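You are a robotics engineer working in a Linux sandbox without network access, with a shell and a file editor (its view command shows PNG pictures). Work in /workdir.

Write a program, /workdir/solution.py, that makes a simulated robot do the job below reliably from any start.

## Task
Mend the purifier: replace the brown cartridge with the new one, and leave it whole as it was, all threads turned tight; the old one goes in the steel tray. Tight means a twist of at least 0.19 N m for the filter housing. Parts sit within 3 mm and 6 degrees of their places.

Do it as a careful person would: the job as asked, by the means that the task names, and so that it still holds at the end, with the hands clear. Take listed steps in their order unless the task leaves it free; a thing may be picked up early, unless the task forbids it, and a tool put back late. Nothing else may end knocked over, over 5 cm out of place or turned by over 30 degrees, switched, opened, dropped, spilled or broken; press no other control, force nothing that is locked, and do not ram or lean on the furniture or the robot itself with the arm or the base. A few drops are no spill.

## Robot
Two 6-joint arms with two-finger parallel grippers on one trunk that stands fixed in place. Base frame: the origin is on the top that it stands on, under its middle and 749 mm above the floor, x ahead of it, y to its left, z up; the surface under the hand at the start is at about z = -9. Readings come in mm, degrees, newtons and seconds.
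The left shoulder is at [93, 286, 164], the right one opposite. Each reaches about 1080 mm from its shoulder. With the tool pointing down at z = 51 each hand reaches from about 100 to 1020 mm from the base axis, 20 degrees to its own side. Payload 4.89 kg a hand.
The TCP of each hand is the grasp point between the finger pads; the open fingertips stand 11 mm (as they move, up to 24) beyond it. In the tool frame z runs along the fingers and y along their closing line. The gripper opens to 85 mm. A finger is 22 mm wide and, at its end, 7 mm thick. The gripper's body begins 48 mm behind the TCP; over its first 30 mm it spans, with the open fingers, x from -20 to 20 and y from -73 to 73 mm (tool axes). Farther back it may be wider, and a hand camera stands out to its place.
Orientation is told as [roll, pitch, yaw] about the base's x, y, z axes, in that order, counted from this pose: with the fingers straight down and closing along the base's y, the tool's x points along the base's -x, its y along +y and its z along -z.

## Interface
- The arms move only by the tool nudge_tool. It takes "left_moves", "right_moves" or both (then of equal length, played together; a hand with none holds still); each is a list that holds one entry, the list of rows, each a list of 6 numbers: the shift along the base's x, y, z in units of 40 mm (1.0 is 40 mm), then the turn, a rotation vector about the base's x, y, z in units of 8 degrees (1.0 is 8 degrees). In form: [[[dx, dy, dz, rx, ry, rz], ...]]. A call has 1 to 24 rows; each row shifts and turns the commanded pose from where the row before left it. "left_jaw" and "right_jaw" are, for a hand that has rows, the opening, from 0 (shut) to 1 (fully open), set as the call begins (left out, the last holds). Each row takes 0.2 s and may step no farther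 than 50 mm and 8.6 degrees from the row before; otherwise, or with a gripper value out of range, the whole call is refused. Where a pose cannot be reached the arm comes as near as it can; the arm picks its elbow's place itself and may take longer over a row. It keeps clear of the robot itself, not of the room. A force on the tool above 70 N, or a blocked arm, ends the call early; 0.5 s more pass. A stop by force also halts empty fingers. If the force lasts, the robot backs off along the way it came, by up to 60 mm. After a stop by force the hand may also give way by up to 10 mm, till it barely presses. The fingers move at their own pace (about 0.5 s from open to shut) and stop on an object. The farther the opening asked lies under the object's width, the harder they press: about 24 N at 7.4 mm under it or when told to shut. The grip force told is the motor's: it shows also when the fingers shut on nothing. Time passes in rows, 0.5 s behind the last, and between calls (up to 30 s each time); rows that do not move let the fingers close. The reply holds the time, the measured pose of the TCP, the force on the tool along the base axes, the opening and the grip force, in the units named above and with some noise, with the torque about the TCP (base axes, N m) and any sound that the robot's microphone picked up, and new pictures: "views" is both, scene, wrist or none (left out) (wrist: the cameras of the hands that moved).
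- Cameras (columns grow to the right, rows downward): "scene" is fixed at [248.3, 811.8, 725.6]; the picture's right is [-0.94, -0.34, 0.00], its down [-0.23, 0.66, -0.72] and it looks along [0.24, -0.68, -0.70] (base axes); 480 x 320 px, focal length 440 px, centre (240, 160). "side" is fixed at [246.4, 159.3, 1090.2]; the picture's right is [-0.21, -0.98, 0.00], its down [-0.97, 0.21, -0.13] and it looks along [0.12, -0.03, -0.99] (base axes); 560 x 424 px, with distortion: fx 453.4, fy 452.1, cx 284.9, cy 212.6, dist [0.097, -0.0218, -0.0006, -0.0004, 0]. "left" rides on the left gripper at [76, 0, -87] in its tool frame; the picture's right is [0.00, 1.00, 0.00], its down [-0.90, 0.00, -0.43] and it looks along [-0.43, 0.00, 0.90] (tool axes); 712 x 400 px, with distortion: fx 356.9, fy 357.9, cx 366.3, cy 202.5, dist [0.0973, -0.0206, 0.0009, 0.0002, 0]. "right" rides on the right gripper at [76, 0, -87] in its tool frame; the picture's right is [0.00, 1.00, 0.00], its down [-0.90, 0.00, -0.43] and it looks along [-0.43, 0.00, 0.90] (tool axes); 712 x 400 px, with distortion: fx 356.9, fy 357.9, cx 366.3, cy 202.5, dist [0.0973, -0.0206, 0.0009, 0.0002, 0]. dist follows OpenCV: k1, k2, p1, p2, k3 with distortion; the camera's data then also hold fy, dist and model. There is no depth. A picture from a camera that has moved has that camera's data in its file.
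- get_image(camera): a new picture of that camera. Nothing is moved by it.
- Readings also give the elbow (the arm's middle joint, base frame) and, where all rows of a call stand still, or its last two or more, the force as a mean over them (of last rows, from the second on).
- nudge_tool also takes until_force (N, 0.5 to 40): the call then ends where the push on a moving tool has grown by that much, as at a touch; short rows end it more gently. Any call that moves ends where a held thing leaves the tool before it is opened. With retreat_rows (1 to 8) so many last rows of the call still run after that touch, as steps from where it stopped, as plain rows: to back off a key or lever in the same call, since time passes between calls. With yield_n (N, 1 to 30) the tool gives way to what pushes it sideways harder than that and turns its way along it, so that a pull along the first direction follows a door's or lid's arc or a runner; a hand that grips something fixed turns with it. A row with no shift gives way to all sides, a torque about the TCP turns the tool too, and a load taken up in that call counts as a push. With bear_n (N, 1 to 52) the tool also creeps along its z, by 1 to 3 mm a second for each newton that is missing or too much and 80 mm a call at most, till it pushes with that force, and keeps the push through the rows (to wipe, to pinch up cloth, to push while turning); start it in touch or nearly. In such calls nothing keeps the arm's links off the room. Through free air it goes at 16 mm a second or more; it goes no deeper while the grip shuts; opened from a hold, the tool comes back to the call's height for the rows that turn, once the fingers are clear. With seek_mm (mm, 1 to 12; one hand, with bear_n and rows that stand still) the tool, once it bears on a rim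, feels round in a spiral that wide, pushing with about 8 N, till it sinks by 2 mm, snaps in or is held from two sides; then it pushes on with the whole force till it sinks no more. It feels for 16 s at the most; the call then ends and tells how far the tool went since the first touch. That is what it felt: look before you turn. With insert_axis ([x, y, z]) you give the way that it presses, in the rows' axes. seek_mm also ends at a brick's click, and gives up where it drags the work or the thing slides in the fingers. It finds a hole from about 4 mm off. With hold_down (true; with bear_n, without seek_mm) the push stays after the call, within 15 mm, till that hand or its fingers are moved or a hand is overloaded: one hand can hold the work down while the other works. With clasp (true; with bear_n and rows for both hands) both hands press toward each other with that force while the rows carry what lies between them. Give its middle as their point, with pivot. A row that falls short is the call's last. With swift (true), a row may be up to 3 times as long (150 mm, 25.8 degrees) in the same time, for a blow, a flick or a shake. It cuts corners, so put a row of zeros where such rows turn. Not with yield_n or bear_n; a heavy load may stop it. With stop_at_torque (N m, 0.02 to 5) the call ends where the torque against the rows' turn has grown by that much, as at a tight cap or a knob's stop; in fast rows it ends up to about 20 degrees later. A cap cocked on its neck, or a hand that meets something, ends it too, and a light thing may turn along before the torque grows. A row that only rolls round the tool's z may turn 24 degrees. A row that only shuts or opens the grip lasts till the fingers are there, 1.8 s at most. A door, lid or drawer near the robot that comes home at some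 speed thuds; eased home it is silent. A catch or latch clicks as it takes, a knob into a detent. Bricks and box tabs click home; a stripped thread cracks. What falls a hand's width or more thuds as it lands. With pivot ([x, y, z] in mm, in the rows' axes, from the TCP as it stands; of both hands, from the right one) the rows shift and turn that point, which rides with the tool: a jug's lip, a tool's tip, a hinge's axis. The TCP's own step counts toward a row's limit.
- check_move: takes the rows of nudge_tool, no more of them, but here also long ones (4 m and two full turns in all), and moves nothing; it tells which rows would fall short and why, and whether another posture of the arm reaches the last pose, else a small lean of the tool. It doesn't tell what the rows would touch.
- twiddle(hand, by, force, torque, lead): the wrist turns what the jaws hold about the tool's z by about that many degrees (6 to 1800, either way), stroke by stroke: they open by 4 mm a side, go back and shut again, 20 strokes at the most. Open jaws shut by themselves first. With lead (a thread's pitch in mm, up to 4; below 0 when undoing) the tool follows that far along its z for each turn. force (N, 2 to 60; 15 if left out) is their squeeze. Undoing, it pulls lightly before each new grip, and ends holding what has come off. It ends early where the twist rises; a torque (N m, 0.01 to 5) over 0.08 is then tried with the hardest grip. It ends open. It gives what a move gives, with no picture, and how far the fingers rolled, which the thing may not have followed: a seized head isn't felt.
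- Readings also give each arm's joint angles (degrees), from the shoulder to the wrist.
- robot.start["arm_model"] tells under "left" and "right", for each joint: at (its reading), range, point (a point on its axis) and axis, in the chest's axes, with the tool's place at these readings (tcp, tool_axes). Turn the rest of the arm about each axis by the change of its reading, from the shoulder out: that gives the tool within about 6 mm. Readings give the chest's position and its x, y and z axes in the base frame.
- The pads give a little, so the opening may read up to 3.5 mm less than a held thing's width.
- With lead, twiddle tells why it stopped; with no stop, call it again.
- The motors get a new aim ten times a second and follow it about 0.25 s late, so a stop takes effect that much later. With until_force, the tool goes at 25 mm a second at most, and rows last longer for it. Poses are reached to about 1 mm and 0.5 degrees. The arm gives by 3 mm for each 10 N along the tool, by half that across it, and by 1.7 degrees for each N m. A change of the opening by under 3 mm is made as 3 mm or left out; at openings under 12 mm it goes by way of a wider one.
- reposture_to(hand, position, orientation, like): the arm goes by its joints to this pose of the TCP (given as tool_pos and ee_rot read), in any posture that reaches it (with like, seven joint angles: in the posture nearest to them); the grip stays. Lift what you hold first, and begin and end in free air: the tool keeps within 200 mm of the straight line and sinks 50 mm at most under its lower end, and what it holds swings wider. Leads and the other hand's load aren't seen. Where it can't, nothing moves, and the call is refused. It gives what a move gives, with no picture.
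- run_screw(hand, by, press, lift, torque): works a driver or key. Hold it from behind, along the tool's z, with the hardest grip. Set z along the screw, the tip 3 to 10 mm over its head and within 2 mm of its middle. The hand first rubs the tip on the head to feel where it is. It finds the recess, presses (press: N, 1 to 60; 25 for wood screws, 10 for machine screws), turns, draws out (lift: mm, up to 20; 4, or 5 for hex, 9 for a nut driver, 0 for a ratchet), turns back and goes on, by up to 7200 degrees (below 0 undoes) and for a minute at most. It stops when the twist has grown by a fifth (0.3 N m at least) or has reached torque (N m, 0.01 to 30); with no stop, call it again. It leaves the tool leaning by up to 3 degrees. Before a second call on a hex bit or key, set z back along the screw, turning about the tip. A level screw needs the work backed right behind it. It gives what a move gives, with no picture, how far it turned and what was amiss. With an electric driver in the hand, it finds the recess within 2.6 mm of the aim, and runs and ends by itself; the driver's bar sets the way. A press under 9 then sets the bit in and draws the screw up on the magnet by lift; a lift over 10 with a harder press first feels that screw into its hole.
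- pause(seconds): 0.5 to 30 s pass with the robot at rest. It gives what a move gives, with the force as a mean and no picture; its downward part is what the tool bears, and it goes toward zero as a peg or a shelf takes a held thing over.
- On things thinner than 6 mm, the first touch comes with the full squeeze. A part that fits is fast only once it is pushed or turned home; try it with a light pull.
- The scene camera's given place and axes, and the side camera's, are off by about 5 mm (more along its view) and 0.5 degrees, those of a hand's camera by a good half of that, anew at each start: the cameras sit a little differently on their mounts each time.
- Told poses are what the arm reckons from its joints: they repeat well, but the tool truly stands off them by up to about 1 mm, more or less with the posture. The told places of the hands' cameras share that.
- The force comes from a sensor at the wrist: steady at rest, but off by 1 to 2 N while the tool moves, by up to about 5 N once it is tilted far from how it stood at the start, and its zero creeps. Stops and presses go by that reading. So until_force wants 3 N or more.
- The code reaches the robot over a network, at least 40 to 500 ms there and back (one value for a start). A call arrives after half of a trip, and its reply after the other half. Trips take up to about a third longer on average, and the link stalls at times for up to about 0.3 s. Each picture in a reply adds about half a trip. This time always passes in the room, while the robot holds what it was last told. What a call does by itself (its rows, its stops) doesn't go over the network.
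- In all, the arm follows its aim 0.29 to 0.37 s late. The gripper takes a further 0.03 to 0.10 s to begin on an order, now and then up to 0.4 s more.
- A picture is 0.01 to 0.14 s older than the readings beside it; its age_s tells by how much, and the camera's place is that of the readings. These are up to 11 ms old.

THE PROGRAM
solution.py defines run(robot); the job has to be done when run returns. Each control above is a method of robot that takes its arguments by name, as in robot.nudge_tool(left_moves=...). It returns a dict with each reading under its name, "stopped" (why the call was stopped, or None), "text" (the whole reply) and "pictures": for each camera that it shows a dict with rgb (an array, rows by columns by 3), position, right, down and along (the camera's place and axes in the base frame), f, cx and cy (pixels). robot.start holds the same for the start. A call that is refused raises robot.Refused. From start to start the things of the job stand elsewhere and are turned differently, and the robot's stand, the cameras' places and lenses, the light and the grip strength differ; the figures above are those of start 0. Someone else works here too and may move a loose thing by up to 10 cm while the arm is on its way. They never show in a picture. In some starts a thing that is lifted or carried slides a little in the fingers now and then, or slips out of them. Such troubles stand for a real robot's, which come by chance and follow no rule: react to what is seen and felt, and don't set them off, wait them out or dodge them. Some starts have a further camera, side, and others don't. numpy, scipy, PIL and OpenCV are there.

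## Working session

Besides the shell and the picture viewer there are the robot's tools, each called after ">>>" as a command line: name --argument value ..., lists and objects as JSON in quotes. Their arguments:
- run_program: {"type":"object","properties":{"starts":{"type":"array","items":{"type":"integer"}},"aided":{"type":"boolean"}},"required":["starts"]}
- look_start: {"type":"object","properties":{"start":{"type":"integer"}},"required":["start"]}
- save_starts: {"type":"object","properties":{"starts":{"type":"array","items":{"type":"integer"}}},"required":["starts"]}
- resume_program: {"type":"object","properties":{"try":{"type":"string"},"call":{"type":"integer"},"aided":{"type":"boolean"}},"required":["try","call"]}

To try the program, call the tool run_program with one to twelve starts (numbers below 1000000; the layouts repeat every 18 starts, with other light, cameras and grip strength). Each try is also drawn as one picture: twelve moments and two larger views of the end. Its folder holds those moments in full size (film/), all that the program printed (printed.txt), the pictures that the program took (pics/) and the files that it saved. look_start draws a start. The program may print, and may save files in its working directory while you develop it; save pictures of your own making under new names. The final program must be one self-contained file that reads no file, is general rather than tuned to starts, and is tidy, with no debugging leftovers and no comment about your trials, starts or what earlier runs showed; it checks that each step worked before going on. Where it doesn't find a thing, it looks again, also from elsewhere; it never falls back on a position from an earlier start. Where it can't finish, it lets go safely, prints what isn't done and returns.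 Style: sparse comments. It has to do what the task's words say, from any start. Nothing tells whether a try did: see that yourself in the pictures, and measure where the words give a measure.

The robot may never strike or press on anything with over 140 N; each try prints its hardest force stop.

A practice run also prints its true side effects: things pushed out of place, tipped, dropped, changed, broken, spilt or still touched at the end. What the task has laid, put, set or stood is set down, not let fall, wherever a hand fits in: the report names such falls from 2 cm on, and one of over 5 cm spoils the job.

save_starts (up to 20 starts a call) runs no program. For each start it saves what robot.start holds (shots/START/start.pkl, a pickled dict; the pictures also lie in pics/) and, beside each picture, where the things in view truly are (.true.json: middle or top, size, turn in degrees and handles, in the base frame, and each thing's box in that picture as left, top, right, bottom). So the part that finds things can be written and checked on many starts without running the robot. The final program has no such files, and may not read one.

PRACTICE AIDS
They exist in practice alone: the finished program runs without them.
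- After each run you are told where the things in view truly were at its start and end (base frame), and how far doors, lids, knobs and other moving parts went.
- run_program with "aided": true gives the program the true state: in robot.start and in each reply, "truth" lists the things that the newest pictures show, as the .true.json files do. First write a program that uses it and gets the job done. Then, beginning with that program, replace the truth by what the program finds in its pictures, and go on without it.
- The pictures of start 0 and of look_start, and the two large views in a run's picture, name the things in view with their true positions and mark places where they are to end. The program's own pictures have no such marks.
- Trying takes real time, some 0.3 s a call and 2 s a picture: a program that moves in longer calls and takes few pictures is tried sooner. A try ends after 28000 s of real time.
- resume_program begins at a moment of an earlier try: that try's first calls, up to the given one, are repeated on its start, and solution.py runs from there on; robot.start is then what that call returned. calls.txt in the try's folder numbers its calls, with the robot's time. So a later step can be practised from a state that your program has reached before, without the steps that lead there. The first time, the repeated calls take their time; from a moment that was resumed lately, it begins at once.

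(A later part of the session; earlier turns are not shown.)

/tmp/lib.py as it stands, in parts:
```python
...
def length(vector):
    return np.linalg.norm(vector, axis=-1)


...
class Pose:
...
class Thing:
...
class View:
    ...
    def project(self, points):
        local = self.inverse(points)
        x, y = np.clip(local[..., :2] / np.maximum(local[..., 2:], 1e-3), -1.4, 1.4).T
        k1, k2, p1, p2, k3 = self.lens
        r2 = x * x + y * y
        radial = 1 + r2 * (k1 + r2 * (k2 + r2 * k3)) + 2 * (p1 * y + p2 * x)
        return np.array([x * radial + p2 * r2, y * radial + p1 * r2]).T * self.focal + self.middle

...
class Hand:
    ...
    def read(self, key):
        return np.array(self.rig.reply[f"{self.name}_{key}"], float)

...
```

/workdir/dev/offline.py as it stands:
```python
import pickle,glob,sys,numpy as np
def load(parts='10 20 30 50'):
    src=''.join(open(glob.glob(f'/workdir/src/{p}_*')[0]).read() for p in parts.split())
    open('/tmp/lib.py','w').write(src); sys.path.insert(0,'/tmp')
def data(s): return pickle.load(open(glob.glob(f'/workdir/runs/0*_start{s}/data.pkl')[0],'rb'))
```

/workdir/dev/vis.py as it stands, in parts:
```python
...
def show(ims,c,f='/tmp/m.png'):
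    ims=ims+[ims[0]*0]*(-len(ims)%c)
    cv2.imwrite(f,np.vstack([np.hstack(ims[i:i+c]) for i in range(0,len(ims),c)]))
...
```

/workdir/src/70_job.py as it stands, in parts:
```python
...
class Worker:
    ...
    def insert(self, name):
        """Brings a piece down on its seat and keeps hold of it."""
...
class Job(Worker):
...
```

>>> run_program --starts '[205,43,509,514,515,516,518,504,506,510,512,521]' --aided true

```text
start 205: the program ran to its end; ended at 695 s after 281 calls; force stops 0; side effects: none; picture: runs/030_start205/film.png
truly, at the start (base frame, mm): purifier base middle [251.0, 51.0, 87.0], turned -69.0 degrees; new cartridge middle [225.0, 406.0, 48.0], turned -11.0 degrees; carbon block middle [258.0, 33.0, 79.0], turned -69.0 degrees; guard cage middle [224.0, 121.0, 83.0], turned -69.0 degrees; guard cage middle [258.0, 33.0, 83.0], turned -69.0 degrees; locking bar middle [241.0, 77.0, 158.0], turned -69.0 degrees; filter housing middle [224.0, 121.0, 92.0], turned -69.0 degrees; filter housing middle [258.0, 33.0, 92.0], turned -69.0 degrees; brown cartridge middle [224.0, 121.0, 79.0], turned -69.0 degrees; scrap top [256.0, -213.0, -2.0], turned -42.0 degrees; purifier leaflet middle [492.0, 202.0, 127.0], turned -76.0 degrees
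truly, at the end (base frame, mm): purifier base middle [251.0, 51.0, 87.0], turned -69.0 degrees; new cartridge middle [223.0, 121.0, 79.0], turned 69.0 degrees; carbon block middle [258.0, 33.0, 79.0], turned -69.0 degrees; guard cage middle [223.0, 120.0, 83.0], turned -72.0 degrees; guard cage middle [258.0, 33.0, 83.0], turned -69.0 degrees; locking bar middle [241.0, 77.0, 158.0], turned 111.0 degrees; filter housing middle [223.0, 121.0, 92.0], turned -17.0 degrees; filter housing middle [258.0, 33.0, 92.0], turned -69.0 degrees; brown cartridge middle [272.0, -197.0, 40.0], turned -157.0 degrees; scrap top [256.0, -213.0, -2.0], turned -42.0 degrees; purifier leaflet middle [492.0, 202.0, 127.0], turned -76.0 degrees
Trying to screw the housing tight: the housing is not in the fingers
Trying to put the locking bar back: the bar lies where no hand can stand it up
The cartridge is replaced and the purifier is closed.

start 43: the program ran to its end; ended at 653 s after 261 calls; force stops 0; side effects: none; picture: runs/030_start43/film.png
truly, at the start (base frame, mm): purifier base middle [251.0, 51.0, 84.0], turned -69.0 degrees; new cartridge middle [176.0, 473.0, 10.0], turned 28.0 degrees; carbon block middle [258.0, 33.0, 77.0], turned -69.0 degrees; guard cage middle [224.0, 121.0, 81.0], turned -69.0 degrees; guard cage middle [258.0, 33.0, 81.0], turned -69.0 degrees; locking bar middle [241.0, 77.0, 155.0], turned -69.0 degrees; filter housing middle [224.0, 121.0, 90.0], turned -69.0 degrees; filter housing middle [258.0, 33.0, 90.0], turned -69.0 degrees; brown cartridge middle [224.0, 121.0, 77.0], turned -69.0 degrees; scrap top [256.0, -213.0, -4.0], turned -42.0 degrees; purifier leaflet middle [492.0, 202.0, 124.0], turned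 -76.0 degrees
truly, at the end (base frame, mm): purifier base middle [251.0, 52.0, 84.0], turned -69.0 degrees; new cartridge middle [224.0, 123.0, 77.0], turned 63.0 degrees; carbon block middle [258.0, 33.0, 77.0], turned -69.0 degrees; guard cage middle [224.0, 122.0, 81.0], turned -72.0 degrees; guard cage middle [258.0, 33.0, 81.0], turned -69.0 degrees; locking bar middle [241.0, 77.0, 155.0], turned -69.0 degrees; filter housing middle [224.0, 122.0, 90.0], turned -43.0 degrees; filter housing middle [258.0, 33.0, 90.0], turned -69.0 degrees; brown cartridge middle [272.0, -199.0, 37.0], turned -151.0 degrees; scrap top [256.0, -213.0, -4.0], turned -42.0 degrees; purifier leaflet middle [492.0, 202.0, 124.0], turned -76.0 degrees
The cartridge is replaced and the purifier is closed.

start 509: the program ran to its end; ended at 741 s after 297 calls; force stops 0; side effects: none; picture: runs/030_start509/film.png
truly, at the start (base frame, mm): purifier base middle [254.0, 82.0, 92.0], turned -89.0 degrees; new cartridge middle [358.0, 315.0, 53.0], turned 160.0 degrees; carbon block middle [254.0, 62.0, 85.0], turned -89.0 degrees; guard cage middle [252.0, 157.0, 89.0], turned -89.0 degrees; guard cage middle [254.0, 62.0, 89.0], turned -89.0 degrees; locking bar middle [253.0, 109.0, 163.0], turned -89.0 degrees; filter housing middle [252.0, 157.0, 98.0], turned -89.0 degrees; filter housing middle [254.0, 62.0, 98.0], turned -89.0 degrees; brown cartridge middle [252.0, 157.0, 85.0], turned -89.0 degrees; scrap top [217.0, -210.0, 4.0], turned -74.0 degrees; purifier leaflet middle [543.0, 48.0, 132.0], turned -114.0 degrees; peg stand middle [388.0, 351.0, 13.0], turned -86.0 degrees
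truly, at the end (base frame, mm): purifier base middle [253.0, 82.0, 92.0], turned -89.0 degrees; new cartridge middle [251.0, 158.0, 85.0], turned 102.0 degrees; carbon block middle [254.0, 62.0, 85.0], turned -89.0 degrees; guard cage middle [251.0, 157.0, 89.0], turned -85.0 degrees; guard cage middle [254.0, 62.0, 89.0], turned -89.0 degrees; locking bar middle [252.0, 110.0, 163.0], turned -89.0 degrees; filter housing middle [251.0, 157.0, 98.0], turned -68.0 degrees; filter housing middle [253.0, 62.0, 98.0], turned -89.0 degrees; brown cartridge middle [230.0, -175.0, 45.0], turned -149.0 degrees; scrap top [217.0, -210.0, 4.0], turned -74.0 degrees; peg stand middle [388.0, 351.0, 13.0], turned -86.0 degrees
Trying to take the cage off: the cage is not in the fingers
Trying to put the locking bar back: the bar lies where no hand can stand it up
Trying to put the locking bar back: the bar is not in the fingers
The cartridge is replaced and the purifier is closed.

start 514: the program ran to its end; ended at 735 s after 333 calls; force stops 0; side effects: none; picture: runs/030_start514/film.png
truly, at the start (base frame, mm): purifier base middle [318.0, 95.0, 88.0], turned -74.0 degrees; new cartridge middle [354.0, 390.0, 49.0], turned -123.0 degrees; carbon block middle [324.0, 76.0, 81.0], turned -74.0 degrees; guard cage middle [297.0, 167.0, 85.0], turned -74.0 degrees; guard cage middle [324.0, 76.0, 85.0], turned -74.0 degrees; locking bar middle [311.0, 122.0, 159.0], turned -74.0 degrees; filter housing middle [297.0, 167.0, 94.0], turned -74.0 degrees; filter housing middle [324.0, 76.0, 94.0], turned -74.0 degrees; brown cartridge middle [297.0, 167.0, 81.0], turned -74.0 degrees; scrap top [387.0, -152.0, 0.0], turned -81.0 degrees;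 steel tray middle [387.0, -152.0, 16.0], turned -81.0 degrees; purifier leaflet middle [591.0, 186.0, 128.0], turned -88.0 degrees; peg stand middle [312.0, 423.0, 9.0], turned -82.0 degrees
truly, at the end (base frame, mm): purifier base middle [318.0, 95.0, 88.0], turned -74.0 degrees; new cartridge middle [296.0, 168.0, 81.0], turned 162.0 degrees; carbon block middle [323.0, 76.0, 81.0], turned -74.0 degrees; guard cage middle [296.0, 167.0, 85.0], turned 92.0 degrees; guard cage middle [323.0, 76.0, 85.0], turned -74.0 degrees; locking bar middle [310.0, 122.0, 159.0], turned -74.0 degrees; filter housing middle [296.0, 167.0, 94.0], turned -50.0 degrees; filter housing middle [323.0, 76.0, 94.0], turned -74.0 degrees; brown cartridge middle [387.0, -153.0, 41.0], turned -61.0 degrees; scrap top [387.0, -152.0, 0.0], turned -81.0 degrees; purifier leaflet middle [594.0, 187.0, 128.0], turned -88.0 degrees; peg stand middle [312.0, 423.0, 9.0], turned -82.0 degrees
Trying to take the locking bar off: the bar is not in the fingers
Trying to take the cage off: the left hand was stopped: dropped
Trying to put the cage back: the cage cannot be reached: the fingers met something
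The cartridge is replaced and the purifier is closed.

start 515: the program ran to its end; ended at 1112 s after 620 calls; force stops 0; side effects: wf yoke is still touched; picture: runs/030_start515/film.png
truly, at the start (base frame, mm): purifier base middle [216.0, 108.0, 87.0], turned -127.0 degrees; new cartridge middle [381.0, 482.0, 14.0], turned -33.0 degrees; carbon block middle [204.0, 92.0, 80.0], turned -127.0 degrees; guard cage middle [261.0, 168.0, 84.0], turned -127.0 degrees; guard cage middle [204.0, 92.0, 84.0], turned -127.0 degrees; locking bar middle [232.0, 130.0, 158.0], turned -127.0 degrees; filter housing middle [261.0, 168.0, 93.0], turned -127.0 degrees; filter housing middle [204.0, 92.0, 93.0], turned -127.0 degrees; brown cartridge middle [261.0, 168.0, 80.0], turned -127.0 degrees; scrap top [278.0, -211.0, -1.0], turned -99.0 degrees; purifier leaflet middle [513.0, 44.0, 127.0], turned -85.0 degrees; peg stand middle [288.0, 405.0, 8.0], turned -121.0 degrees; steel tray middle [278.0, -211.0, 15.0], turned -99.0 degrees
truly, at the end (base frame, mm): purifier base middle [216.0, 108.0, 87.0], turned -126.0 degrees; new cartridge middle [260.0, 169.0, 80.0], turned 157.0 degrees; carbon block middle [204.0, 92.0, 80.0], turned -126.0 degrees; guard cage middle [261.0, 169.0, 84.0], turned -127.0 degrees; bore stopper middle [260.0, 169.0, 125.0], turned -128.0 degrees; guard cage middle [204.0, 92.0, 84.0], turned -127.0 degrees; bore stopper middle [204.0, 92.0, 125.0], turned -127.0 degrees; locking bar middle [224.0, 137.0, 202.0], turned 53.0 degrees; filter housing middle [260.0, 169.0, 93.0], turned -17.0 degrees; filter housing middle [204.0, 92.0, 93.0], turned -126.0 degrees; brown cartridge middle [277.0,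 -212.0, 40.0], turned -146.0 degrees; scrap top [277.0, -211.0, -1.0], turned -98.0 degrees; purifier leaflet middle [513.0, 44.0, 127.0], turned -85.0 degrees; peg stand middle [288.0, 405.0, 8.0], turned -121.0 degrees; steel tray middle [277.0, -211.0, 15.0], turned -98.0 degrees
Trying to stand the new cartridge up: the new is not in the fingers
Trying to take the locking bar off: the left hand was stopped: dropped
Trying to put the cage back: the cage is not in the fingers
Trying to put the locking bar back: the bar did not meet the ground where it should
Trying to put the locking bar back: there is no free place for the bar
Trying to put the locking bar back: there is no free place for the bar
Trying to put the locking bar back: there is no free place for the bar
Trying to put the locking bar back: there is no free place for the bar
Not done: put the locking bar back, take the hands away

start 516: the program ran to its end; ended at 630 s after 225 calls; force stops 0; side effects: none; picture: runs/030_start516/film.png
truly, at the start (base frame, mm): purifier base middle [277.0, 112.0, 91.0], turned -81.0 degrees; new cartridge middle [381.0, 368.0, 52.0], turned -162.0 degrees; carbon block middle [281.0, 92.0, 83.0], turned -81.0 degrees; guard cage middle [265.0, 186.0, 87.0], turned -81.0 degrees; guard cage middle [281.0, 92.0, 87.0], turned -81.0 degrees; locking bar middle [273.0, 139.0, 162.0], turned -81.0 degrees; filter housing middle [265.0, 186.0, 97.0], turned -81.0 degrees; filter housing middle [281.0, 92.0, 97.0], turned -81.0 degrees; brown cartridge middle [265.0, 186.0, 83.0], turned -81.0 degrees; scrap top [362.0, -151.0, 2.0], turned -73.0 degrees; purifier leaflet middle [587.0, 67.0, 131.0], turned -84.0 degrees; peg stand middle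 [360.0, 328.0, 11.0], turned -99.0 degrees; steel tray middle [362.0, -151.0, 18.0], turned -73.0 degrees
truly, at the end (base frame, mm): purifier base middle [277.0, 112.0, 91.0], turned -81.0 degrees; new cartridge middle [264.0, 185.0, 83.0], turned 119.0 degrees; carbon block middle [280.0, 92.0, 83.0], turned -81.0 degrees; guard cage middle [283.0, 192.0, 152.0], turned -71.0 degrees; bore stopper middle [305.0, 197.0, 194.0], turned -74.0 degrees; guard cage middle [280.0, 92.0, 87.0], turned -81.0 degrees; locking bar middle [130.0, 139.0, 14.0], turned -60.0 degrees; filter housing middle [411.0, 110.0, 65.0], turned -41.0 degrees; filter housing middle [280.0, 92.0, 97.0], turned -81.0 degrees; brown cartridge middle [364.0, -152.0, 44.0], turned -91.0 degrees; scrap top [362.0, -151.0, 2.0], turned -73.0 degrees; peg stand middle [360.0, 328.0, 11.0], turned -99.0 degrees
Trying to put the brown cartridge in the tray: the old does not come free
Trying to put the brown cartridge in the tray: the old did not meet the ground where it should
Trying to put the cage back: the left hand was stopped: dropped
Trying to put the cage back: the cage is nowhere to be seen
Trying to put the cage back: the cage is nowhere to be seen
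Trying to put the cage back: the cage is nowhere to be seen
Trying to put the cage back: the cage is nowhere to be seen
Not done: put the cage back, press the stopper home, screw the housing tight, put the locking bar back, take the hands away

start 518: the program ran to its end; ended at 624 s after 266 calls; force stops 0; side effects: none; picture: runs/030_start518/film.png
truly, at the start (base frame, mm): purifier base middle [311.0, 63.0, 88.0], turned -134.0 degrees; new cartridge middle [468.0, 353.0, 14.0], turned -126.0 degrees; carbon block middle [297.0, 49.0, 80.0], turned -134.0 degrees; guard cage middle [362.0, 117.0, 84.0], turned -134.0 degrees; guard cage middle [297.0, 49.0, 84.0], turned -134.0 degrees; locking bar middle [330.0, 83.0, 159.0], turned -134.0 degrees; filter housing middle [362.0, 117.0, 94.0], turned -134.0 degrees; filter housing middle [297.0, 49.0, 94.0], turned -134.0 degrees; brown cartridge middle [362.0, 117.0, 80.0], turned -134.0 degrees; scrap top [263.0, -206.0, -1.0], turned -103.0 degrees; purifier leaflet middle [552.0, 27.0, 128.0], turned -104.0 degrees; peg stand middle [348.0, 393.0, 8.0], turned -127.0 degrees
truly, at the end (base frame, mm): purifier base middle [310.0, 63.0, 88.0], turned -133.0 degrees; new cartridge middle [362.0, 118.0, 80.0], turned 144.0 degrees; carbon block middle [297.0, 49.0, 80.0], turned -133.0 degrees; guard cage middle [363.0, 117.0, 84.0], turned -134.0 degrees; bore stopper middle [363.0, 118.0, 126.0], turned -133.0 degrees; guard cage middle [297.0, 49.0, 84.0], turned -133.0 degrees; locking bar middle [151.0, 110.0, 11.0], turned 180.0 degrees; filter housing middle [238.0, 229.0, 23.0], turned 31.0 degrees; filter housing middle [297.0, 49.0, 94.0], turned -133.0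 degrees; brown cartridge middle [264.0, -206.0, 41.0], turned 180.0 degrees; scrap top [263.0, -206.0, -1.0], turned -103.0 degrees; peg stand middle [348.0, 393.0, 8.0], turned -127.0 degrees
Trying to unscrew the housing: the left hand was stopped: dropped
Trying to screw the housing tight: the housing lies where no hand can stand it up
Trying to screw the housing tight: the housing lies where no hand can stand it up
Trying to screw the housing tight: the housing lies where no hand can stand it up
Trying to screw the housing tight: the housing lies where no hand can stand it up
Trying to screw the housing tight: the housing lies where no hand can stand it up
Not done: screw the housing tight, put the locking bar back, take the hands away

start 504: the program ran to its end; ended at 800 s after 336 calls; force stops 0; side effects: none; picture: runs/030_start504/film.png
truly, at the start (base frame, mm): purifier base middle [337.0, 112.0, 88.0], turned -135.0 degrees; new cartridge middle [382.0, 400.0, 49.0], turned 5.0 degrees; carbon block middle [322.0, 98.0, 81.0], turned -135.0 degrees; guard cage middle [390.0, 165.0, 85.0], turned -135.0 degrees; guard cage middle [322.0, 98.0, 85.0], turned -135.0 degrees; locking bar middle [356.0, 131.0, 159.0], turned -135.0 degrees; filter housing middle [390.0, 165.0, 94.0], turned -135.0 degrees; filter housing middle [322.0, 98.0, 94.0], turned -135.0 degrees; brown cartridge middle [390.0, 165.0, 81.0], turned -135.0 degrees; scrap top [281.0, -192.0, 0.0], turned -83.0 degrees; purifier leaflet middle [586.0, 60.0, 128.0], turned -103.0 degrees; steel tray middle [281.0, -192.0, 16.0], turned -83.0 degrees; peg stand middle [398.0, 379.0, 9.0], turned -130.0 degrees
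truly, at the end (base frame, mm): purifier base middle [337.0, 112.0, 88.0], turned -135.0 degrees; new cartridge middle [390.0, 165.0, 81.0], turned -125.0 degrees; carbon block middle [322.0, 98.0, 81.0], turned -135.0 degrees; guard cage middle [391.0, 165.0, 85.0], turned -136.0 degrees; guard cage middle [322.0, 98.0, 85.0], turned -135.0 degrees; locking bar middle [356.0, 131.0, 159.0], turned -136.0 degrees; filter housing middle [390.0, 165.0, 94.0], turned -85.0 degrees; filter housing middle [322.0, 98.0, 94.0], turned -135.0 degrees; brown cartridge middle [280.0, -193.0, 41.0], turned -164.0 degrees; scrap top [281.0, -192.0, 0.0], turned -83.0 degrees; peg stand middle [398.0, 379.0, 9.0], turned -130.0 degrees
Trying to take the locking bar off: the left hand was stopped: dropped
Trying to put the brown cartridge in the tray: the left hand was stopped: dropped
Trying to put the brown cartridge in the tray: the old cannot be reached: the fingers met something
The cartridge is replaced and the purifier is closed.

start 506: the program ran to its end; ended at 804 s after 333 calls; force stops 0; side effects: none; picture: runs/030_start506/film.png
truly, at the start (base frame, mm): purifier base middle [271.0, 115.0, 92.0], turned -55.0 degrees; new cartridge middle [371.0, 389.0, 52.0], turned 109.0 degrees; carbon block middle [282.0, 98.0, 84.0], turned -55.0 degrees; guard cage middle [227.0, 176.0, 88.0], turned -55.0 degrees; guard cage middle [282.0, 98.0, 88.0], turned -55.0 degrees; locking bar middle [255.0, 137.0, 162.0], turned -55.0 degrees; filter housing middle [227.0, 176.0, 97.0], turned -55.0 degrees; filter housing middle [282.0, 98.0, 97.0], turned -55.0 degrees; brown cartridge middle [227.0, 176.0, 84.0], turned -55.0 degrees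; scrap top [347.0, -154.0, 3.0], turned -66.0 degrees; purifier leaflet middle [571.0, 52.0, 131.0], turned -95.0 degrees; steel tray middle [347.0, -154.0, 19.0], turned -66.0 degrees
truly, at the end (base frame, mm): purifier base middle [270.0, 115.0, 92.0], turned -55.0 degrees; new cartridge middle [227.0, 177.0, 84.0], turned 51.0 degrees; carbon block middle [282.0, 99.0, 84.0], turned -55.0 degrees; guard cage middle [228.0, 177.0, 88.0], turned -53.0 degrees; bore stopper middle [227.0, 177.0, 129.0], turned -54.0 degrees; guard cage middle [282.0, 99.0, 88.0], turned -55.0 degrees; locking bar middle [131.0, 79.0, 15.0], turned -30.0 degrees; filter housing middle [424.0, 80.0, 44.0], turned -59.0 degrees; filter housing middle [282.0, 99.0, 97.0], turned -55.0 degrees; brown cartridge middle [347.0, -155.0, 44.0], turned -90.0 degrees; scrap top [347.0, -154.0, 3.0], turned -66.0 degrees; peg stand middle [336.0, 398.0, 12.0], turned -76.0 degrees
Trying to unscrew the housing: the housing is not in the fingers
Trying to unscrew the housing: the housing is not in the fingers
Trying to unscrew the housing: the housing is not in the fingers
Trying to screw the housing tight: the housing is not in the fingers
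Trying to screw the housing tight: the housing is nowhere to be seen
Trying to screw the housing tight: the housing is nowhere to be seen
Trying to screw the housing tight: the housing lies where no hand can stand it up
Trying to screw the housing tight: the housing is nowhere to be seen
Not done: screw the housing tight, put the locking bar back, take the hands away

start 510: the program ran to its end; ended at 856 s after 327 calls; force stops 0; side effects: none; picture: runs/030_start510/film.png
truly, at the start (base frame, mm): purifier base middle [271.0, 19.0, 90.0], turned -102.0 degrees; new cartridge middle [198.0, 248.0, 15.0], turned 131.0 degrees; carbon block middle [267.0, 0.0, 82.0], turned -102.0 degrees; guard cage middle [288.0, 92.0, 86.0], turned -102.0 degrees; guard cage middle [267.0, 0.0, 86.0], turned -102.0 degrees; locking bar middle [277.0, 46.0, 161.0], turned -102.0 degrees; filter housing middle [288.0, 92.0, 95.0], turned -102.0 degrees; filter housing middle [267.0, 0.0, 95.0], turned -102.0 degrees; brown cartridge middle [288.0, 92.0, 82.0], turned -102.0 degrees; scrap top [174.0, -256.0, 1.0], turned -118.0 degrees; purifier leaflet middle [480.0, -138.0, 130.0], turned -87.0 degrees; peg stand middle [309.0, 315.0, 10.0], turned -112.0 degrees
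truly, at the end (base frame, mm): purifier base middle [271.0, 20.0, 90.0], turned -102.0 degrees; new cartridge middle [287.0, 93.0, 82.0], turned -86.0 degrees; carbon block middle [267.0, 1.0, 82.0], turned -102.0 degrees; guard cage middle [286.0, 93.0, 86.0], turned -106.0 degrees; guard cage middle [267.0, 1.0, 86.0], turned -102.0 degrees; locking bar middle [277.0, 47.0, 161.0], turned 78.0 degrees; filter housing middle [287.0, 94.0, 95.0], turned -108.0 degrees; filter housing middle [267.0, 1.0, 95.0], turned -102.0 degrees; brown cartridge middle [194.0, -267.0, 43.0], turned -153.0 degrees; scrap top [174.0, -256.0, 1.0], turned -118.0 degrees; purifier leaflet middle [480.0, -138.0, 130.0], turned -87.0 degrees; peg stand middle [309.0, 315.0, 10.0], turned -112.0 degrees
Trying to take the locking bar off: the left hand was stopped: dropped
Trying to draw the stopper: the cage cannot be reached: the fingers met something
Trying to take the cage off: the cage is not in the fingers
The cartridge is replaced and the purifier is closed.

start 512: the program ran to its end; ended at 862 s after 312 calls; force stops 0; side effects: none; picture: runs/030_start512/film.png
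truly, at the start (base frame, mm): purifier base middle [347.0, 151.0, 92.0], turned -139.0 degrees; new cartridge middle [534.0, 291.0, 18.0], turned -108.0 degrees; carbon block middle [332.0, 138.0, 84.0], turned -139.0 degrees; guard cage middle [404.0, 200.0, 88.0], turned -139.0 degrees; guard cage middle [332.0, 138.0, 88.0], turned -139.0 degrees; locking bar middle [368.0, 169.0, 163.0], turned -139.0 degrees; filter housing middle [404.0, 200.0, 97.0], turned -139.0 degrees; filter housing middle [332.0, 138.0, 97.0], turned -139.0 degrees; brown cartridge middle [404.0, 200.0, 84.0], turned -139.0 degrees; scrap top [250.0, -223.0, 3.0], turned -69.0 degrees; purifier leaflet middle [558.0, -8.0, 132.0], turned -106.0 degrees; peg stand middle [449.0, 346.0, 12.0], turned -109.0 degrees; steel tray middle [250.0, -223.0, 19.0], turned -69.0 degrees
truly, at the end (base frame, mm): purifier base middle [347.0, 152.0, 92.0], turned -138.0 degrees; new cartridge middle [404.0, 202.0, 84.0], turned 71.0 degrees; carbon block middle [332.0, 138.0, 84.0], turned -138.0 degrees; guard cage middle [404.0, 202.0, 88.0], turned -19.0 degrees; guard cage middle [332.0, 138.0, 88.0], turned -138.0 degrees; locking bar middle [367.0, 169.0, 163.0], turned -139.0 degrees; filter housing middle [403.0, 202.0, 97.0], turned 98.0 degrees; filter housing middle [332.0, 139.0, 97.0], turned -138.0 degrees; brown cartridge middle [270.0, -217.0, 45.0], turned 61.0 degrees; scrap top [250.0, -223.0, 3.0], turned -69.0 degrees; peg stand middle [449.0, 346.0, 12.0], turned -109.0 degrees
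Trying to put the new cartridge in: the new is not in the fingers
Trying to screw the housing tight: the housing is not in the fingers
The cartridge is replaced and the purifier is closed.

start 521: the program ran to its end; ended at 337 s after 102 calls; force stops 0; side effects: none; picture: runs/030_start521/film.png
truly, at the start (base frame, mm): purifier base middle [264.0, 209.0, 90.0], turned -80.0 degrees; new cartridge middle [215.0, 534.0, 15.0], turned -125.0 degrees; carbon block middle [268.0, 190.0, 82.0], turned -80.0 degrees; guard cage middle [252.0, 283.0, 86.0], turned -80.0 degrees; guard cage middle [268.0, 190.0, 86.0], turned -80.0 degrees; locking bar middle [260.0, 236.0, 161.0], turned -80.0 degrees; filter housing middle [252.0, 283.0, 95.0], turned -80.0 degrees; filter housing middle [268.0, 190.0, 95.0], turned -80.0 degrees; brown cartridge middle [252.0, 283.0, 82.0], turned -80.0 degrees; scrap top [286.0, -119.0, 1.0], turned -119.0 degrees; peg stand middle [321.0, 447.0, 10.0], turned -88.0 degrees; purifier leaflet middle [586.0, 74.0, 130.0], turned -81.0 degrees; steel tray middle [286.0, -119.0, 17.0], turned -119.0 degrees
truly, at the end (base frame, mm): purifier base middle [264.0, 209.0, 90.0], turned -80.0 degrees; new cartridge middle [233.0, 393.0, 16.0], turned -159.0 degrees; carbon block middle [268.0, 190.0, 82.0], turned -80.0 degrees; guard cage middle [252.0, 283.0, 86.0], turned -80.0 degrees; guard cage middle [268.0, 190.0, 86.0], turned -80.0 degrees; locking bar middle [260.0, 236.0, 161.0], turned -80.0 degrees; filter housing middle [252.0, 283.0, 95.0], turned -80.0 degrees; filter housing middle [268.0, 190.0, 95.0], turned -80.0 degrees; brown cartridge middle [252.0, 283.0, 82.0], turned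 -80.0 degrees; scrap top [286.0, -119.0, 1.0], turned -119.0 degrees; peg stand middle [321.0, 447.0, 10.0], turned -88.0 degrees
Trying to stand the new cartridge up: the new is not in the fingers
Trying to stand the new cartridge up: the left hand was stopped: stopped in row 8 (left hand): the held thing left the tool; the commanded pose is now the measured one
Trying to stand the new cartridge up: the new lies where no hand can stand it up
Trying to stand the new cartridge up: the new lies where no hand can stand it up
Trying to stand the new cartridge up: the new lies where no hand can stand it up
Not done: stand the new cartridge up, take the locking bar off, unscrew the housing, draw the stopper, take the cage off, put the brown cartridge in the tray, put the new cartridge in, put the cage back, press the stopper home, screw the housing tight, put the locking bar back, take the hands away
```

```bash
cd /workdir/runs && sed -n '9,60p' 030_start521/log.txt | cut -c1-140; echo == 506;  awk '/STEP unscrew/,/STEP draw/' 030_start506/log.txt | cut -c1-140;  awk '/STEP screw/,/Not done/' 030_start506/log.txt | cut -c1-140
```

```text
  69.0  search new 0.77 [182.8 558.6  16.7] tilt 90 err [1.3 0.1 1.7]  15s
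  69.0 STEP stand the new cartridge up
 115.8  confirm v9 l new 0.79 [-1.1 -1.1 -0. ] err [ 0.4 -0.8  1.6] 
 122.5  confirm v10 l new 0.77 [-0.2 -0.  -0.2] err [ 0.4 -0.4  1.4] 
 125.9   close new 36.8 32.8 [0.  0.9 1.1] 
 128.5   TEXT stopped in row 9 (left hand): the held thing left the tool; the commanded pose is now the measured one
 128.5   touch lift [-10.8   7.5 -23.1] [-0.3  1.3  0.7] True
 128.5 PRINT Trying to stand the new cartridge up: the new is not in the fingers
 155.5  search new 0.79 [260.6 499.2  16.7] tilt 90 err [1.  0.8 0.7]  13s
 184.3  confirm v16 l new 0.80 [-1.2 -1.9 -0.1] err [-0.4 -0.9  0.6] 
 191.3  confirm v17 l new 0.74 [ 0.2  0.3 -0.1] err [-0.2 -0.7  0.5] 
 194.3   close new 37.2 33.1 [0.5 0.9 1.9] 
 200.8   TEXT stopped in row 8 (left hand): the held thing left the tool; the commanded pose is now the measured one
 200.8 PRINT Trying to stand the new cartridge up: the left hand was stopped: stopped in row 8 (left hand): the held thing left the tool; th
 223.6  search new 0.80 [218.  432.4  16.6] tilt 90 err [-0.4  0.6  0.6]  16s
 249.5 PRINT Trying to stand the new cartridge up: the new lies where no hand can stand it up
 271.0  search new 0.76 [217.8 432.3  16.6] tilt 90 err [0.1 0.8 0.6]  14s
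 294.1 PRINT Trying to stand the new cartridge up: the new lies where no hand can stand it up
 314.9  search new 0.83 [217.3 433.5  13.6] tilt 90 err [-0.7  1.8 -2.4]  12s
 336.4 PRINT Trying to stand the new cartridge up: the new lies where no hand can stand it up
 336.4 PRINT Not done: stand the new cartridge up, take the locking bar off, unscrew the housing, draw the stopper, take the cage off, put t
== 506
 130.0 STEP unscrew the housing
 133.3  confirm v13 l housing 0.81 [-0.4  0.6  0. ] err [-0.   0.6  0.5] 
 139.1  confirm v14 l housing 0.85 [-0.1  0.2  0.2] err [-0.1  0.8  0.7] 
 141.5   close housing 56.0 30.2 [-1.  -2.5  0.4] 
 147.3   close housing 55.2 30.7 [-0.7 -1.6  1.6] 
 150.9   stroke [320.   0.] [226.9 176.8 146.3] [-0.7 -1.1 -0.1] -0.04
 152.2   touch unscrew [-0.  -0.  -4.1] [ 0.2 -0.4 -1. ] True
 160.6   close housing 56.0 31.2 [-0.4 -1.3  1. ] 
 164.3   stroke [320.   0.] [227.2 176.4 147.8] [-0.1  0.  -3.2] -0.05
 165.7   touch unscrew [ 0.3 -0.4 -4.8] [-0.6  0.7 -1. ] True
 173.8   close housing 55.2 30.6 [-0.8 -3.1  1.7] 
 177.4   stroke [320.   0.] [227.2 176.5 150.1] [ 2.8 -2.3 -0.4] -0.05
 178.5   touch unscrew [ 0.3 -0.3 -4.8] [ 0.1  0.6 -0.2] True
 187.0   close housing 54.7 30.8 [ 0.1 -4.7  0.9] 
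 190.6   stroke [320.   0.] [226.1 177.7 152.8] [ 0.4 -0.8 -0.9] -0.01
 196.1   TEXT stopped in row 12 (left hand): the held thing left the tool; the commanded pose is now the measured one
 196.1   touch lift [ -1.    1.3 -75.8] [ 0.   0.6 -0.3] True
 196.1 PRINT Trying to unscrew the housing: the housing is not in the fingers
 219.7  search housing 0.88 [227.8 176.3  39.3] tilt 0 err [-0.3  0.4  1.8]  9s
 234.5  confirm v20 l housing 0.84 [-0.7  0.9 -0. ] err [-1.   1.3  1.8] 
 240.3  confirm v21 l housing 0.81 [-0.2  0.1 -0. ] err [-1.1  1.4  1.8] 
 242.8   close housing 54.7 30.7 [ 0.2 -1.1  0.7] 
 248.4   close housing 55.2 30.7 [-2.1 -2.2  0.4] 
 256.8   close housing 55.2 31.0 [-0.3 -2.1  1.4] 
 260.4   stroke [320.   0.] [226.9 177.6 153.2] [ 1.  -0.8 -0.7] 0.01
 266.3   TEXT stopped in row 14 (left hand): the held thing left the tool; the commanded pose is now the measured one
 266.3   touch lift [ -0.1  -0.3 -66.9] [ 0.   0.3 -0.1] True
 266.3 PRINT Trying to unscrew the housing: the housing is not in the fingers
 290.4  search housing 0.86 [227.6 176.2  38.3] tilt 0 err [0.4 0.4 0.8]  15s
 312.0  confirm v27 l housing 0.85 [-0.2  0.7  0.1] err [0.2 1.1 0.9] 
 317.8  confirm v28 l housing 0.78 [ 0.1 -0.7  0.1] err [0.3 0.4 1. ] 
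 320.2   close housing 55.6 31.1 [0.5 0.1 1.1] 
 325.9   close housing 54.7 30.6 [2.5 2.4 1.3] 
 334.7   close housing 54.7 30.9 [1.1 3.3 1.2] 
 338.3   stroke [320.   0.] [226.3 176.2 153.2] [ 0.5  0.3 -0.9] -0.01
 342.7   touch lift [  -0.2   -0.7 -112.6] [0.7 1.5 3.8] True
 342.7 PRINT Trying to unscrew the housing: the housing is not in the fingers
 367.0  search housing 0.85 [227.2 176.1  37.4] tilt 0 err [-0.   0.4 -0.1]  14s
 387.5  confirm v34 l housing 0.86 [0.3 0.3 0.1] err [ 0.3  0.7 -0. ] 
 393.3  confirm v35 l housing 0.71 [ 0.3 -0.6  0.3] err [0.7 0.2 0.2] 
 395.7   close housing 55.2 30.7 [0.6 1.9 1.3] 
 401.4   close housing 54.7 30.6 [-0.3 -0.8  1.3] 
 410.2   close housing 54.7 30.3 [ 0.4 -2.1  0.7] 
 413.9   stroke [320.   0.] [228.2 176.7 152.3] [-1.7 -1.5 -0.8] 0.0
 433.8  held v36 housing 0.84 [  1.    0.6 111.8] [-1.1 -0.3] open 54.7 err [-1.1  0.7  0.9] 0.1s
 440.9   touch set_down [-0.3 -0.6 12.7] [-0.2 -0.1  1. ] True
 444.7  confirm v37 l housing 0.81 [ 0.1 -1.3  0. ] err [-0.9  0.7  0.7] 
 444.7 STEP draw the stopper
 652.1 STEP screw the housing tight
 655.2  confirm v57 l housing 0.80 [-0.1  0.   0. ] err [-1.   0.8  0.7] 
 661.0  confirm v58 l housing 0.77 [ 0.6 -0.3 -0.2] err [-0.4  0.5  0.5] 
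 663.4   close housing 55.6 31.2 [0.1 0.2 1.3] 
 668.2 DROP ('tight', 'housing', 20) [400.7 178.5 209.1]
 669.8   TEXT heard: thud
 671.0   touch lift [  0.1   0.  -33.1] [0.8 0.6 0. ] True
 671.0 PRINT Trying to screw the housing tight: the housing is not in the fingers
 692.5  search housing 0.45 [400.7 178.7  96.9] tilt 0 err [-23.4  98.6 119.4] FAIL 10s
 692.5 PRINT Trying to screw the housing tight: the housing is nowhere to be seen
 720.8  search housing 0.47 [400.7 178.7  96.9] tilt 0 err [-23.4  98.6 119.4] FAIL 15s
 720.8 PRINT Trying to screw the housing tight: the housing is nowhere to be seen
 753.2  search housing 0.51 [ 139.4 -321.4   27.1] tilt 90 err [-142.5 -486.9  -69.9]  14s
 775.2 PRINT Trying to screw the housing tight: the housing lies where no hand can stand it up
 791.3  search housing 0.44 [ 139.4 -321.4   27.1] tilt 90 err [-142.5 -486.9  -69.9] FAIL 8s
 791.3 PRINT Trying to screw the housing tight: the housing is nowhere to be seen
 803.6 PRINT Not done: screw the housing tight, put the locking bar back, take the hands away
```

```bash
cd /workdir/runs && for s in 205 43 509 514 515 516 518 504 510 512; do echo == $s; tail -n +9 030_start$s/log.txt | grep -E "search|DROP|PRINT Try|left the tool" | cut -c1-125; done
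```

```text
== 205
  61.0  search new 0.91 [224.9 406.1   6.6] tilt 0 err [-0.1  0.1  0.1]  17s
 429.1   TEXT stopped in row 10 (left hand): the held thing left the tool; the commanded pose is now the measured one
 429.1 PRINT Trying to screw the housing tight: the housing is not in the fingers
 449.6  search bar 0.56 [ 176.2 -225.7   14.6] tilt 109 err [  45.3 -173.5   -0.6]  46s
 449.6  search housing 0.88 [359.  107.5  -5.7] tilt 0 err [ 0.   0.5 -0.2]  6s
 605.4 PRINT Trying to put the locking bar back: the bar lies where no hand can stand it up
 620.4  search bar 0.93 [140.  -40.5  -5.5] tilt 0 err [-1.   0.5  0.5]  50s
== 43
  65.8  search new 0.67 [156.9 510.5  10.1] tilt 90 err [0.5 0.9 0.1]  17s
== 509
  60.6  search new 0.94 [358.  314.7  12. ] tilt 0 err [-0.  -0.3  0.5]  17s
 283.4 DROP ('cage off', 'cage', 12) [251.8 158.3 185.6]
 286.1 PRINT Trying to take the cage off: the cage is not in the fingers
 307.4  search bar 0.56 [764.2 201.9  16.9] tilt 109 err [619.2  65.1  -4.3]  43s
 307.4  search cage 0.76 [251.9 157.1  48.9] tilt 0 err [-1.1  0.1  0.4]  5s
 612.9 PRINT Trying to put the locking bar back: the bar lies where no hand can stand it up
 628.5  search bar 0.81 [129.  138.6  -0.1] tilt 0 err [-1.  -0.4 -0.1]  52s
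 679.2 DROP ('bar back', 'bar', 16) [252.2 109.3 226. ]
 686.3 PRINT Trying to put the locking bar back: the bar is not in the fingers
 706.7  search bar 0.87 [251.9 109.6 149.3] tilt 1 err [-0.1 -0.2  2.3]  48s
== 514
  61.0  search new 0.93 [354.3 389.9   8.1] tilt 0 err [ 0.3 -0.1  0.6]  17s
 110.7 DROP ('bar off', 'bar', 6) [310.5 121.5 208.2]
 112.9 PRINT Trying to take the locking bar off: the bar is not in the fingers
 134.4  search bar 0.88 [310.3 121.8 145.3] tilt 0 err [-0.7 -0.2  2.3]  52s
 341.4 DROP ('cage off', 'cage', 24) [356.7 207.5 262.4]
 343.6 PRINT Trying to take the cage off: the left hand was stopped: dropped
 359.8  search cage 0.58 [390.  257.7  19. ] tilt 90 err [-0.5 -0.8  1. ]  7s
 450.3 PRINT Trying to put the cage back: the cage cannot be reached: the fingers met something
 470.4  search cage 0.58 [389.9 258.8  19. ] tilt 90 err [-0.7 -0.6  1. ]  7s
== 515
  62.3  search new 0.81 [357.6 447.4  14.5] tilt 90 err [-0.7  0.1  0.5]  14s
 116.7   TEXT stopped in row 10 (left hand): the held thing left the tool; the commanded pose is now the measured one
 116.7 PRINT Trying to stand the new cartridge up: the new is not in the fingers
 139.5  search new 0.80 [349.3 477.4  14.6] tilt 90 err [0.1 0.4 0.6]  12s
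 215.0 DROP ('bar off', 'bar', 12) [255.4  64.7 228.5]
 217.3 PRINT Trying to take the locking bar off: the left hand was stopped: dropped
 235.5  search bar 0.82 [277.8  27.   12.3] tilt 109 err [ 0.  -1.2  0.1]  51s
 521.5 DROP ('cage back', 'cage', 14) [328.8 279.6 142.7]
 523.7 PRINT Trying to put the cage back: the cage is not in the fingers
 544.7  search cage 0.83 [328.8 278.8  -4.5] tilt 0 err [-0.2 -0.2  1. ]  4s
 771.5 PRINT Trying to put the locking bar back: the bar did not meet the ground where it should
 861.6 PRINT Trying to put the locking bar back: there is no free place for the bar
 945.2 PRINT Trying to put the locking bar back: there is no free place for the bar
1028.7 PRINT Trying to put the locking bar back: there is no free place for the bar
1112.3 PRINT Trying to put the locking bar back: there is no free place for the bar
== 516
  65.3  search new 0.94 [380.7 367.9  11.2] tilt 0 err [-0.3 -0.1  0.7]  16s
 340.2 DROP ('brown', 'old', 5) [264.2 187.2 142.8]
 344.1 PRINT Trying to put the brown cartridge in the tray: the old does not come free
 379.9 PRINT Trying to put the brown cartridge in the tray: the old did not meet the ground where it should
 455.7 DROP ('cage back', 'cage', 24) [282.6 188.4 230.4]
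 458.8 PRINT Trying to put the cage back: the left hand was stopped: dropped
 477.5  search bar 0.57 [ 380.  -219.6   19.2] tilt 109 err [ 254.5 -373.     0. ]  54s
 477.5  search cage 0.37 [282.3 188.5 151.7] tilt 0 err [-0.9 -3.6 40.2] FAIL 6s
 477.5 PRINT Trying to put the cage back: the cage is nowhere to be seen
 525.8  search bar 0.89 [130.2 138.9  -1. ] tilt 0 err [ 0.2 -0.1  1. ]  47s
 525.8  search cage 0.41 [282.3 188.5 151.7] tilt 0 err [-0.9 -3.6 40.2] FAIL 2s
 525.8 PRINT Trying to put the cage back: the cage is nowhere to be seen
 573.1  search cage 0.37 [282.3 188.5 151.7] tilt 0 err [-0.9 -3.6 40.2] FAIL 4s
 573.1 PRINT Trying to put the cage back: the cage is nowhere to be seen
 595.0  search bar 0.57 [ 379.4 -219.1   19.2] tilt 109 err [ 253.9 -372.5   -0. ]  38s
 595.0  search cage 0.40 [282.3 188.5 151.7] tilt 0 err [-0.9 -3.6 40.2] FAIL 5s
 595.0 PRINT Trying to put the cage back: the cage is nowhere to be seen
== 518
  63.7  search new 0.81 [435.2 377.1  15. ] tilt 90 err [ 0.8 -0.4  1. ]  18s
 243.0 DROP ('unscrew', 'housing', 32) [346.7 149.2 293.6]
 245.4 PRINT Trying to unscrew the housing: the left hand was stopped: dropped
 263.9  search housing 0.67 [275.  172.5  24. ] tilt 90 err [ 1.6 -0.2  1. ]  7s
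 491.1 PRINT Trying to screw the housing tight: the housing lies where no hand can stand it up
 507.8  search housing 0.67 [275.4 172.4  24. ] tilt 90 err [ 1.5 -0.6  1. ]  10s
 526.5 PRINT Trying to screw the housing tight: the housing lies where no hand can stand it up
 543.1  search housing 0.69 [275.7 172.7  24. ] tilt 90 err [ 1.8 -0.3  1. ]  8s
 559.3 PRINT Trying to screw the housing tight: the housing lies where no hand can stand it up
 575.3  search housing 0.67 [275.2 172.9  23.9] tilt 90 err [1.6 0.1 0.9]  6s
 589.6 PRINT Trying to screw the housing tight: the housing lies where no hand can stand it up
 606.2  search housing 0.68 [275.7 172.5  24.1] tilt 90 err [ 1.7 -0.5  1.1]  9s
 623.5 PRINT Trying to screw the housing tight: the housing lies where no hand can stand it up
== 504
  63.1  search new 0.92 [382.4 400.1   8.2] tilt 0 err [0.4 0.1 0.7]  18s
 110.5 DROP ('bar off', 'bar', 10) [324.4 144.  222.4]
 113.0 PRINT Trying to take the locking bar off: the left hand was stopped: dropped
 130.3  search bar 0.67 [749.6 212.   13.1] tilt 109 err [616.8 -52.   -4.1]  52s
 356.0 DROP ('brown', 'old', 14) [363.1 -58.6 204.5]
 358.3 PRINT Trying to put the brown cartridge in the tray: the left hand was stopped: dropped
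 377.7  search bar 0.81 [117.4 268.1  -3.8] tilt 0 err [-0.6  1.1  0.2]  63s
 377.7  search old 0.71 [459.6  -0.3  15.2] tilt 90 err [ 0.2 -1.1  0.2]  20s
 428.1 PRINT Trying to put the brown cartridge in the tray: the old cannot be reached: the fingers met something
 451.1  search old 0.75 [459.7   0.9  14.8] tilt 90 err [ 0.2  0.2 -0.2]  16s
== 510
  63.9  search new 0.84 [166.3 220.7  15.9] tilt 90 err [-0.4 -0.1  0.9]  16s
 161.1 DROP ('bar off', 'bar', 14) [150.3  48.5 258.8]
 163.7 PRINT Trying to take the locking bar off: the left hand was stopped: dropped
 183.7  search bar 0.79 [212.5 677.1  14. ] tilt 109 err [ 56.7 615.4  -4.2]  47s
 183.7  search new 0.57 [ 281.1 -615.1   16. ] tilt 90 err [ 172.6 -767.1  -23. ]  12s
 341.6 PRINT Trying to draw the stopper: the cage cannot be reached: the fingers met something
 377.5  search bar 0.84 [170.7  59.6  -2.6] tilt 0 err [-0.3 -1.4  0.4]  58s
 377.5  search cage 0.71 [286.9  92.8  45.5] tilt 0 err [-0.1 -1.2 -0. ]  6s
 377.5  search new 0.91 [150.3 149.2  -3. ] tilt 0 err [ 0.3 -0.8 -0.5]  19s
 478.1 DROP ('cage off', 'cage', 19) [287.6  93.6 217.2]
 480.8 PRINT Trying to take the cage off: the cage is not in the fingers
 504.3  search cage 0.83 [288.7  92.8  45.1] tilt 0 err [-0.3 -0.2 -0.4]  3s
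== 512
  70.5  search new 0.85 [494.3 303.6  18.7] tilt 90 err [-0.1  0.   0.7]  18s
 475.0 DROP ('new cartridge in', 'new', 20) [401.5 199.6 148.5]
 478.0 PRINT Trying to put the new cartridge in: the new is not in the fingers
 499.9  search new 0.82 [402.7 199.8  40.1] tilt 0 err [-0.1 -0.2 -2.4]  16s
 607.1 DROP ('tight', 'housing', 34) [402.5 200.8 280.5]
 610.2 PRINT Trying to screw the housing tight: the housing is not in the fingers
 631.8  search housing 0.86 [403.7 200.5  37.5] tilt 0 err [ 0.4  0.3 -1. ]  9s
```

```bash
cd /workdir/dev && cat > rec.py <<'E'
"helpers to replay the recorded views of a run"
import sys,glob,pickle,os,re
n='lib%d'%os.getpid(); open(f'/tmp/{n}.py','w').write(''.join(open(f).read() for f in sorted(glob.glob('/workdir/src/*.py')))); sys.path.insert(0,'/tmp')
exec(f'from {n} import *'); LIB=sys.modules[n]
from vis import draw,show
np.set_printoptions(precision=1,suppress=True,linewidth=220)
def rec(run,i):
    d=pickle.load(open(f'/workdir/runs/{run}/v%03d.pkl'%i,'rb')); p=dict(d['pic']); p['rgb']=cv2.imdecode(p['rgb'],1)
    v=View(p,Pose(**d['mount']),d['robot']); v.d=d; return v
def nviews(run): return len(glob.glob(f'/workdir/runs/{run}/v*.pkl'))
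def surveys(run):
    "index lists of the surveys"
    out=[];last=-5
    for i in range(1,nviews(run)+1):
        d=pickle.load(open(f'/workdir/runs/{run}/v%03d.pkl'%i,'rb'))
        if d['pose']['p'][2]>385:
            if i!=last+1 or (d['hand']=='left' and d['pose']['p'][0]>500): out.append([])
            out[-1].append(i); last=i
    return out
class Rob:
    class Refused(Exception): pass
    def check_move(s,**k): return dict(text='')
def job_at(run,i):
    d=pickle.load(open(f'/workdir/runs/{run}/v%03d.pkl'%i,'rb')); r=Rob(); r.start=pickle.load(open('/workdir/shots/43/start.pkl','rb'))
    j=Job(r); j.things.update({k:Thing(k,Pose(**p)) for k,p in d['things'].items()}); j.rig.table=d['table']; j.eyes.lost=set(d['lost']); j.eyes.calibrated=True
    for h in j.rig.hands:
        h.aim=h.rest
    return j
E
python3 - <<'E'
from rec import *
ims=[]
for run,name,pos in (('030_start521','new',(233,393,16)),('030_start518','housing',(238,229,23)),('030_start506','housing',(424,80,44)),('030_start516','cage',(283,192,152))):
    vs=[rec(run,i) for i in surveys(run)[-1]]
    vs=sorted(vs,key=lambda v:length((v.project(np.array([pos]))[0]-v.middle)/v.size))[:2]
    for v in vs:
        c=v.project(np.array([pos]))[0]; M=np.array([[1.6,0,150-1.6*c[0]],[0,1.6,150-1.6*c[1]]])
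        ims.append(cv2.warpAffine((255*(v.rgb[...,::-1]/255)**.7).astype(np.uint8),M,(300,300)))
show(ims,4)
E
grep -A22 "STEP put the locking bar back" ../runs/030_start515/log.txt | cut -c1-130 | head -12; grep -B4 "met something" ../runs/030_start5{14,04,10}/log.txt | cut -c17-150
```

```text
 722.9 STEP put the locking bar back
 746.2  confirm v61 r bar 0.83 [ 0.3 -0.6 -0.1] err [ 0.7 -1.  -0.2] 
 751.9  confirm v62 r bar 0.66 [-0.5 -0.   0. ] err [ 0.1 -1.1 -0.2] 
 754.8   close bar 44.1 24.1 [ 1.8 -2.6  3.7] 
 766.1  held v63 bar 0.84 [21.5 -0.1 30.8] [-49.9   0.4] open 44.1 err [-4.7 -2.3 -0.2] 1.3s
 771.5   TEXT stopped in row 8 (right hand): the arm was blocked (forearm on something outside); the commanded pose is now the mea
 771.5   touch set_down [-0.2  0.9 31.1] [-0.4 -1.6 -3. ] True
 771.5 PRINT Trying to put the locking bar back: the bar did not meet the ground where it should
 780.9  held v64 bar 0.84 [22.3 -0.  28.2] [-50.2   0.3] open 44.1 err [ 4.8 -4.4 -0.5] 0.1s
 780.9  confirm v64 r purifier 0.79 [ 0.6 -0.8 -0.1] err [-0.1  0.   1.1] 
 785.7   touch insert [ 0.7  0.3 24.1] [ 2.4 -2.4  5.6] True
 787.5  held v65 bar 0.82 [22.4  0.  27.9] [-50.3   0.2] open 44.1 err [ 5.2 -5.  -1. ] 0.1s
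t514/log.txt- 434.1  confirm v40 l new 0.69 [ 0.4 -0.9 -0. ] err [-0.1 -0.2  0.2] 
t514/log.txt- 434.1 STEP put the cage back
t514/log.txt- 447.6  confirm v41 l cage 0.55 [-0.   0.  -0.1] err [-0.5 -1.   0.9] 
t514/log.txt- 450.3   touch grasp [26.9 -1.6 46.5] [-2.1 -0.5  0.3] True
t514/log.txt: 450.3 PRINT Trying to put the cage back: the cage cannot be reached: the fingers met something

t504/log.txt- 377.7  search bar 0.81 [117.4 268.1  -3.8] tilt 0 err [-0.6  1.1  0.2]  63s
t504/log.txt- 377.7  search old 0.71 [459.6  -0.3  15.2] tilt 90 err [ 0.2 -1.1  0.2]  20s
t504/log.txt- 425.8  confirm v33 l old 0.79 [ 0.3  1.4 -0.1] err [0.3 0.6 0.1] 
t504/log.txt- 428.1   touch grasp [33.8 -1.4 57.7] [ 0.1 -0.3  0.2] True
t504/log.txt: 428.1 PRINT Trying to put the brown cartridge in the tray: the old cannot be reached: the fingers met something

t510/log.txt- 321.5  confirm v24 l cage 0.58 [ -4.3 -10.6  -0.3] err [ -4.1 -12.7   0.1] 
t510/log.txt- 327.9   close cage 45.6 39.6 [ 2.5 -0.2  4.8] 
t510/log.txt- 336.6  confirm v25 r cage 0.79 [ 4.1 12.1 -0.1] err [0.1 0.3 0. ] 
t510/log.txt- 341.6   touch grasp [0.2 0.2 4.7] [-0.5 -1.5  1.8] True
t510/log.txt: 341.6 PRINT Trying to draw the stopper: the cage cannot be reached: the fingers met something
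```

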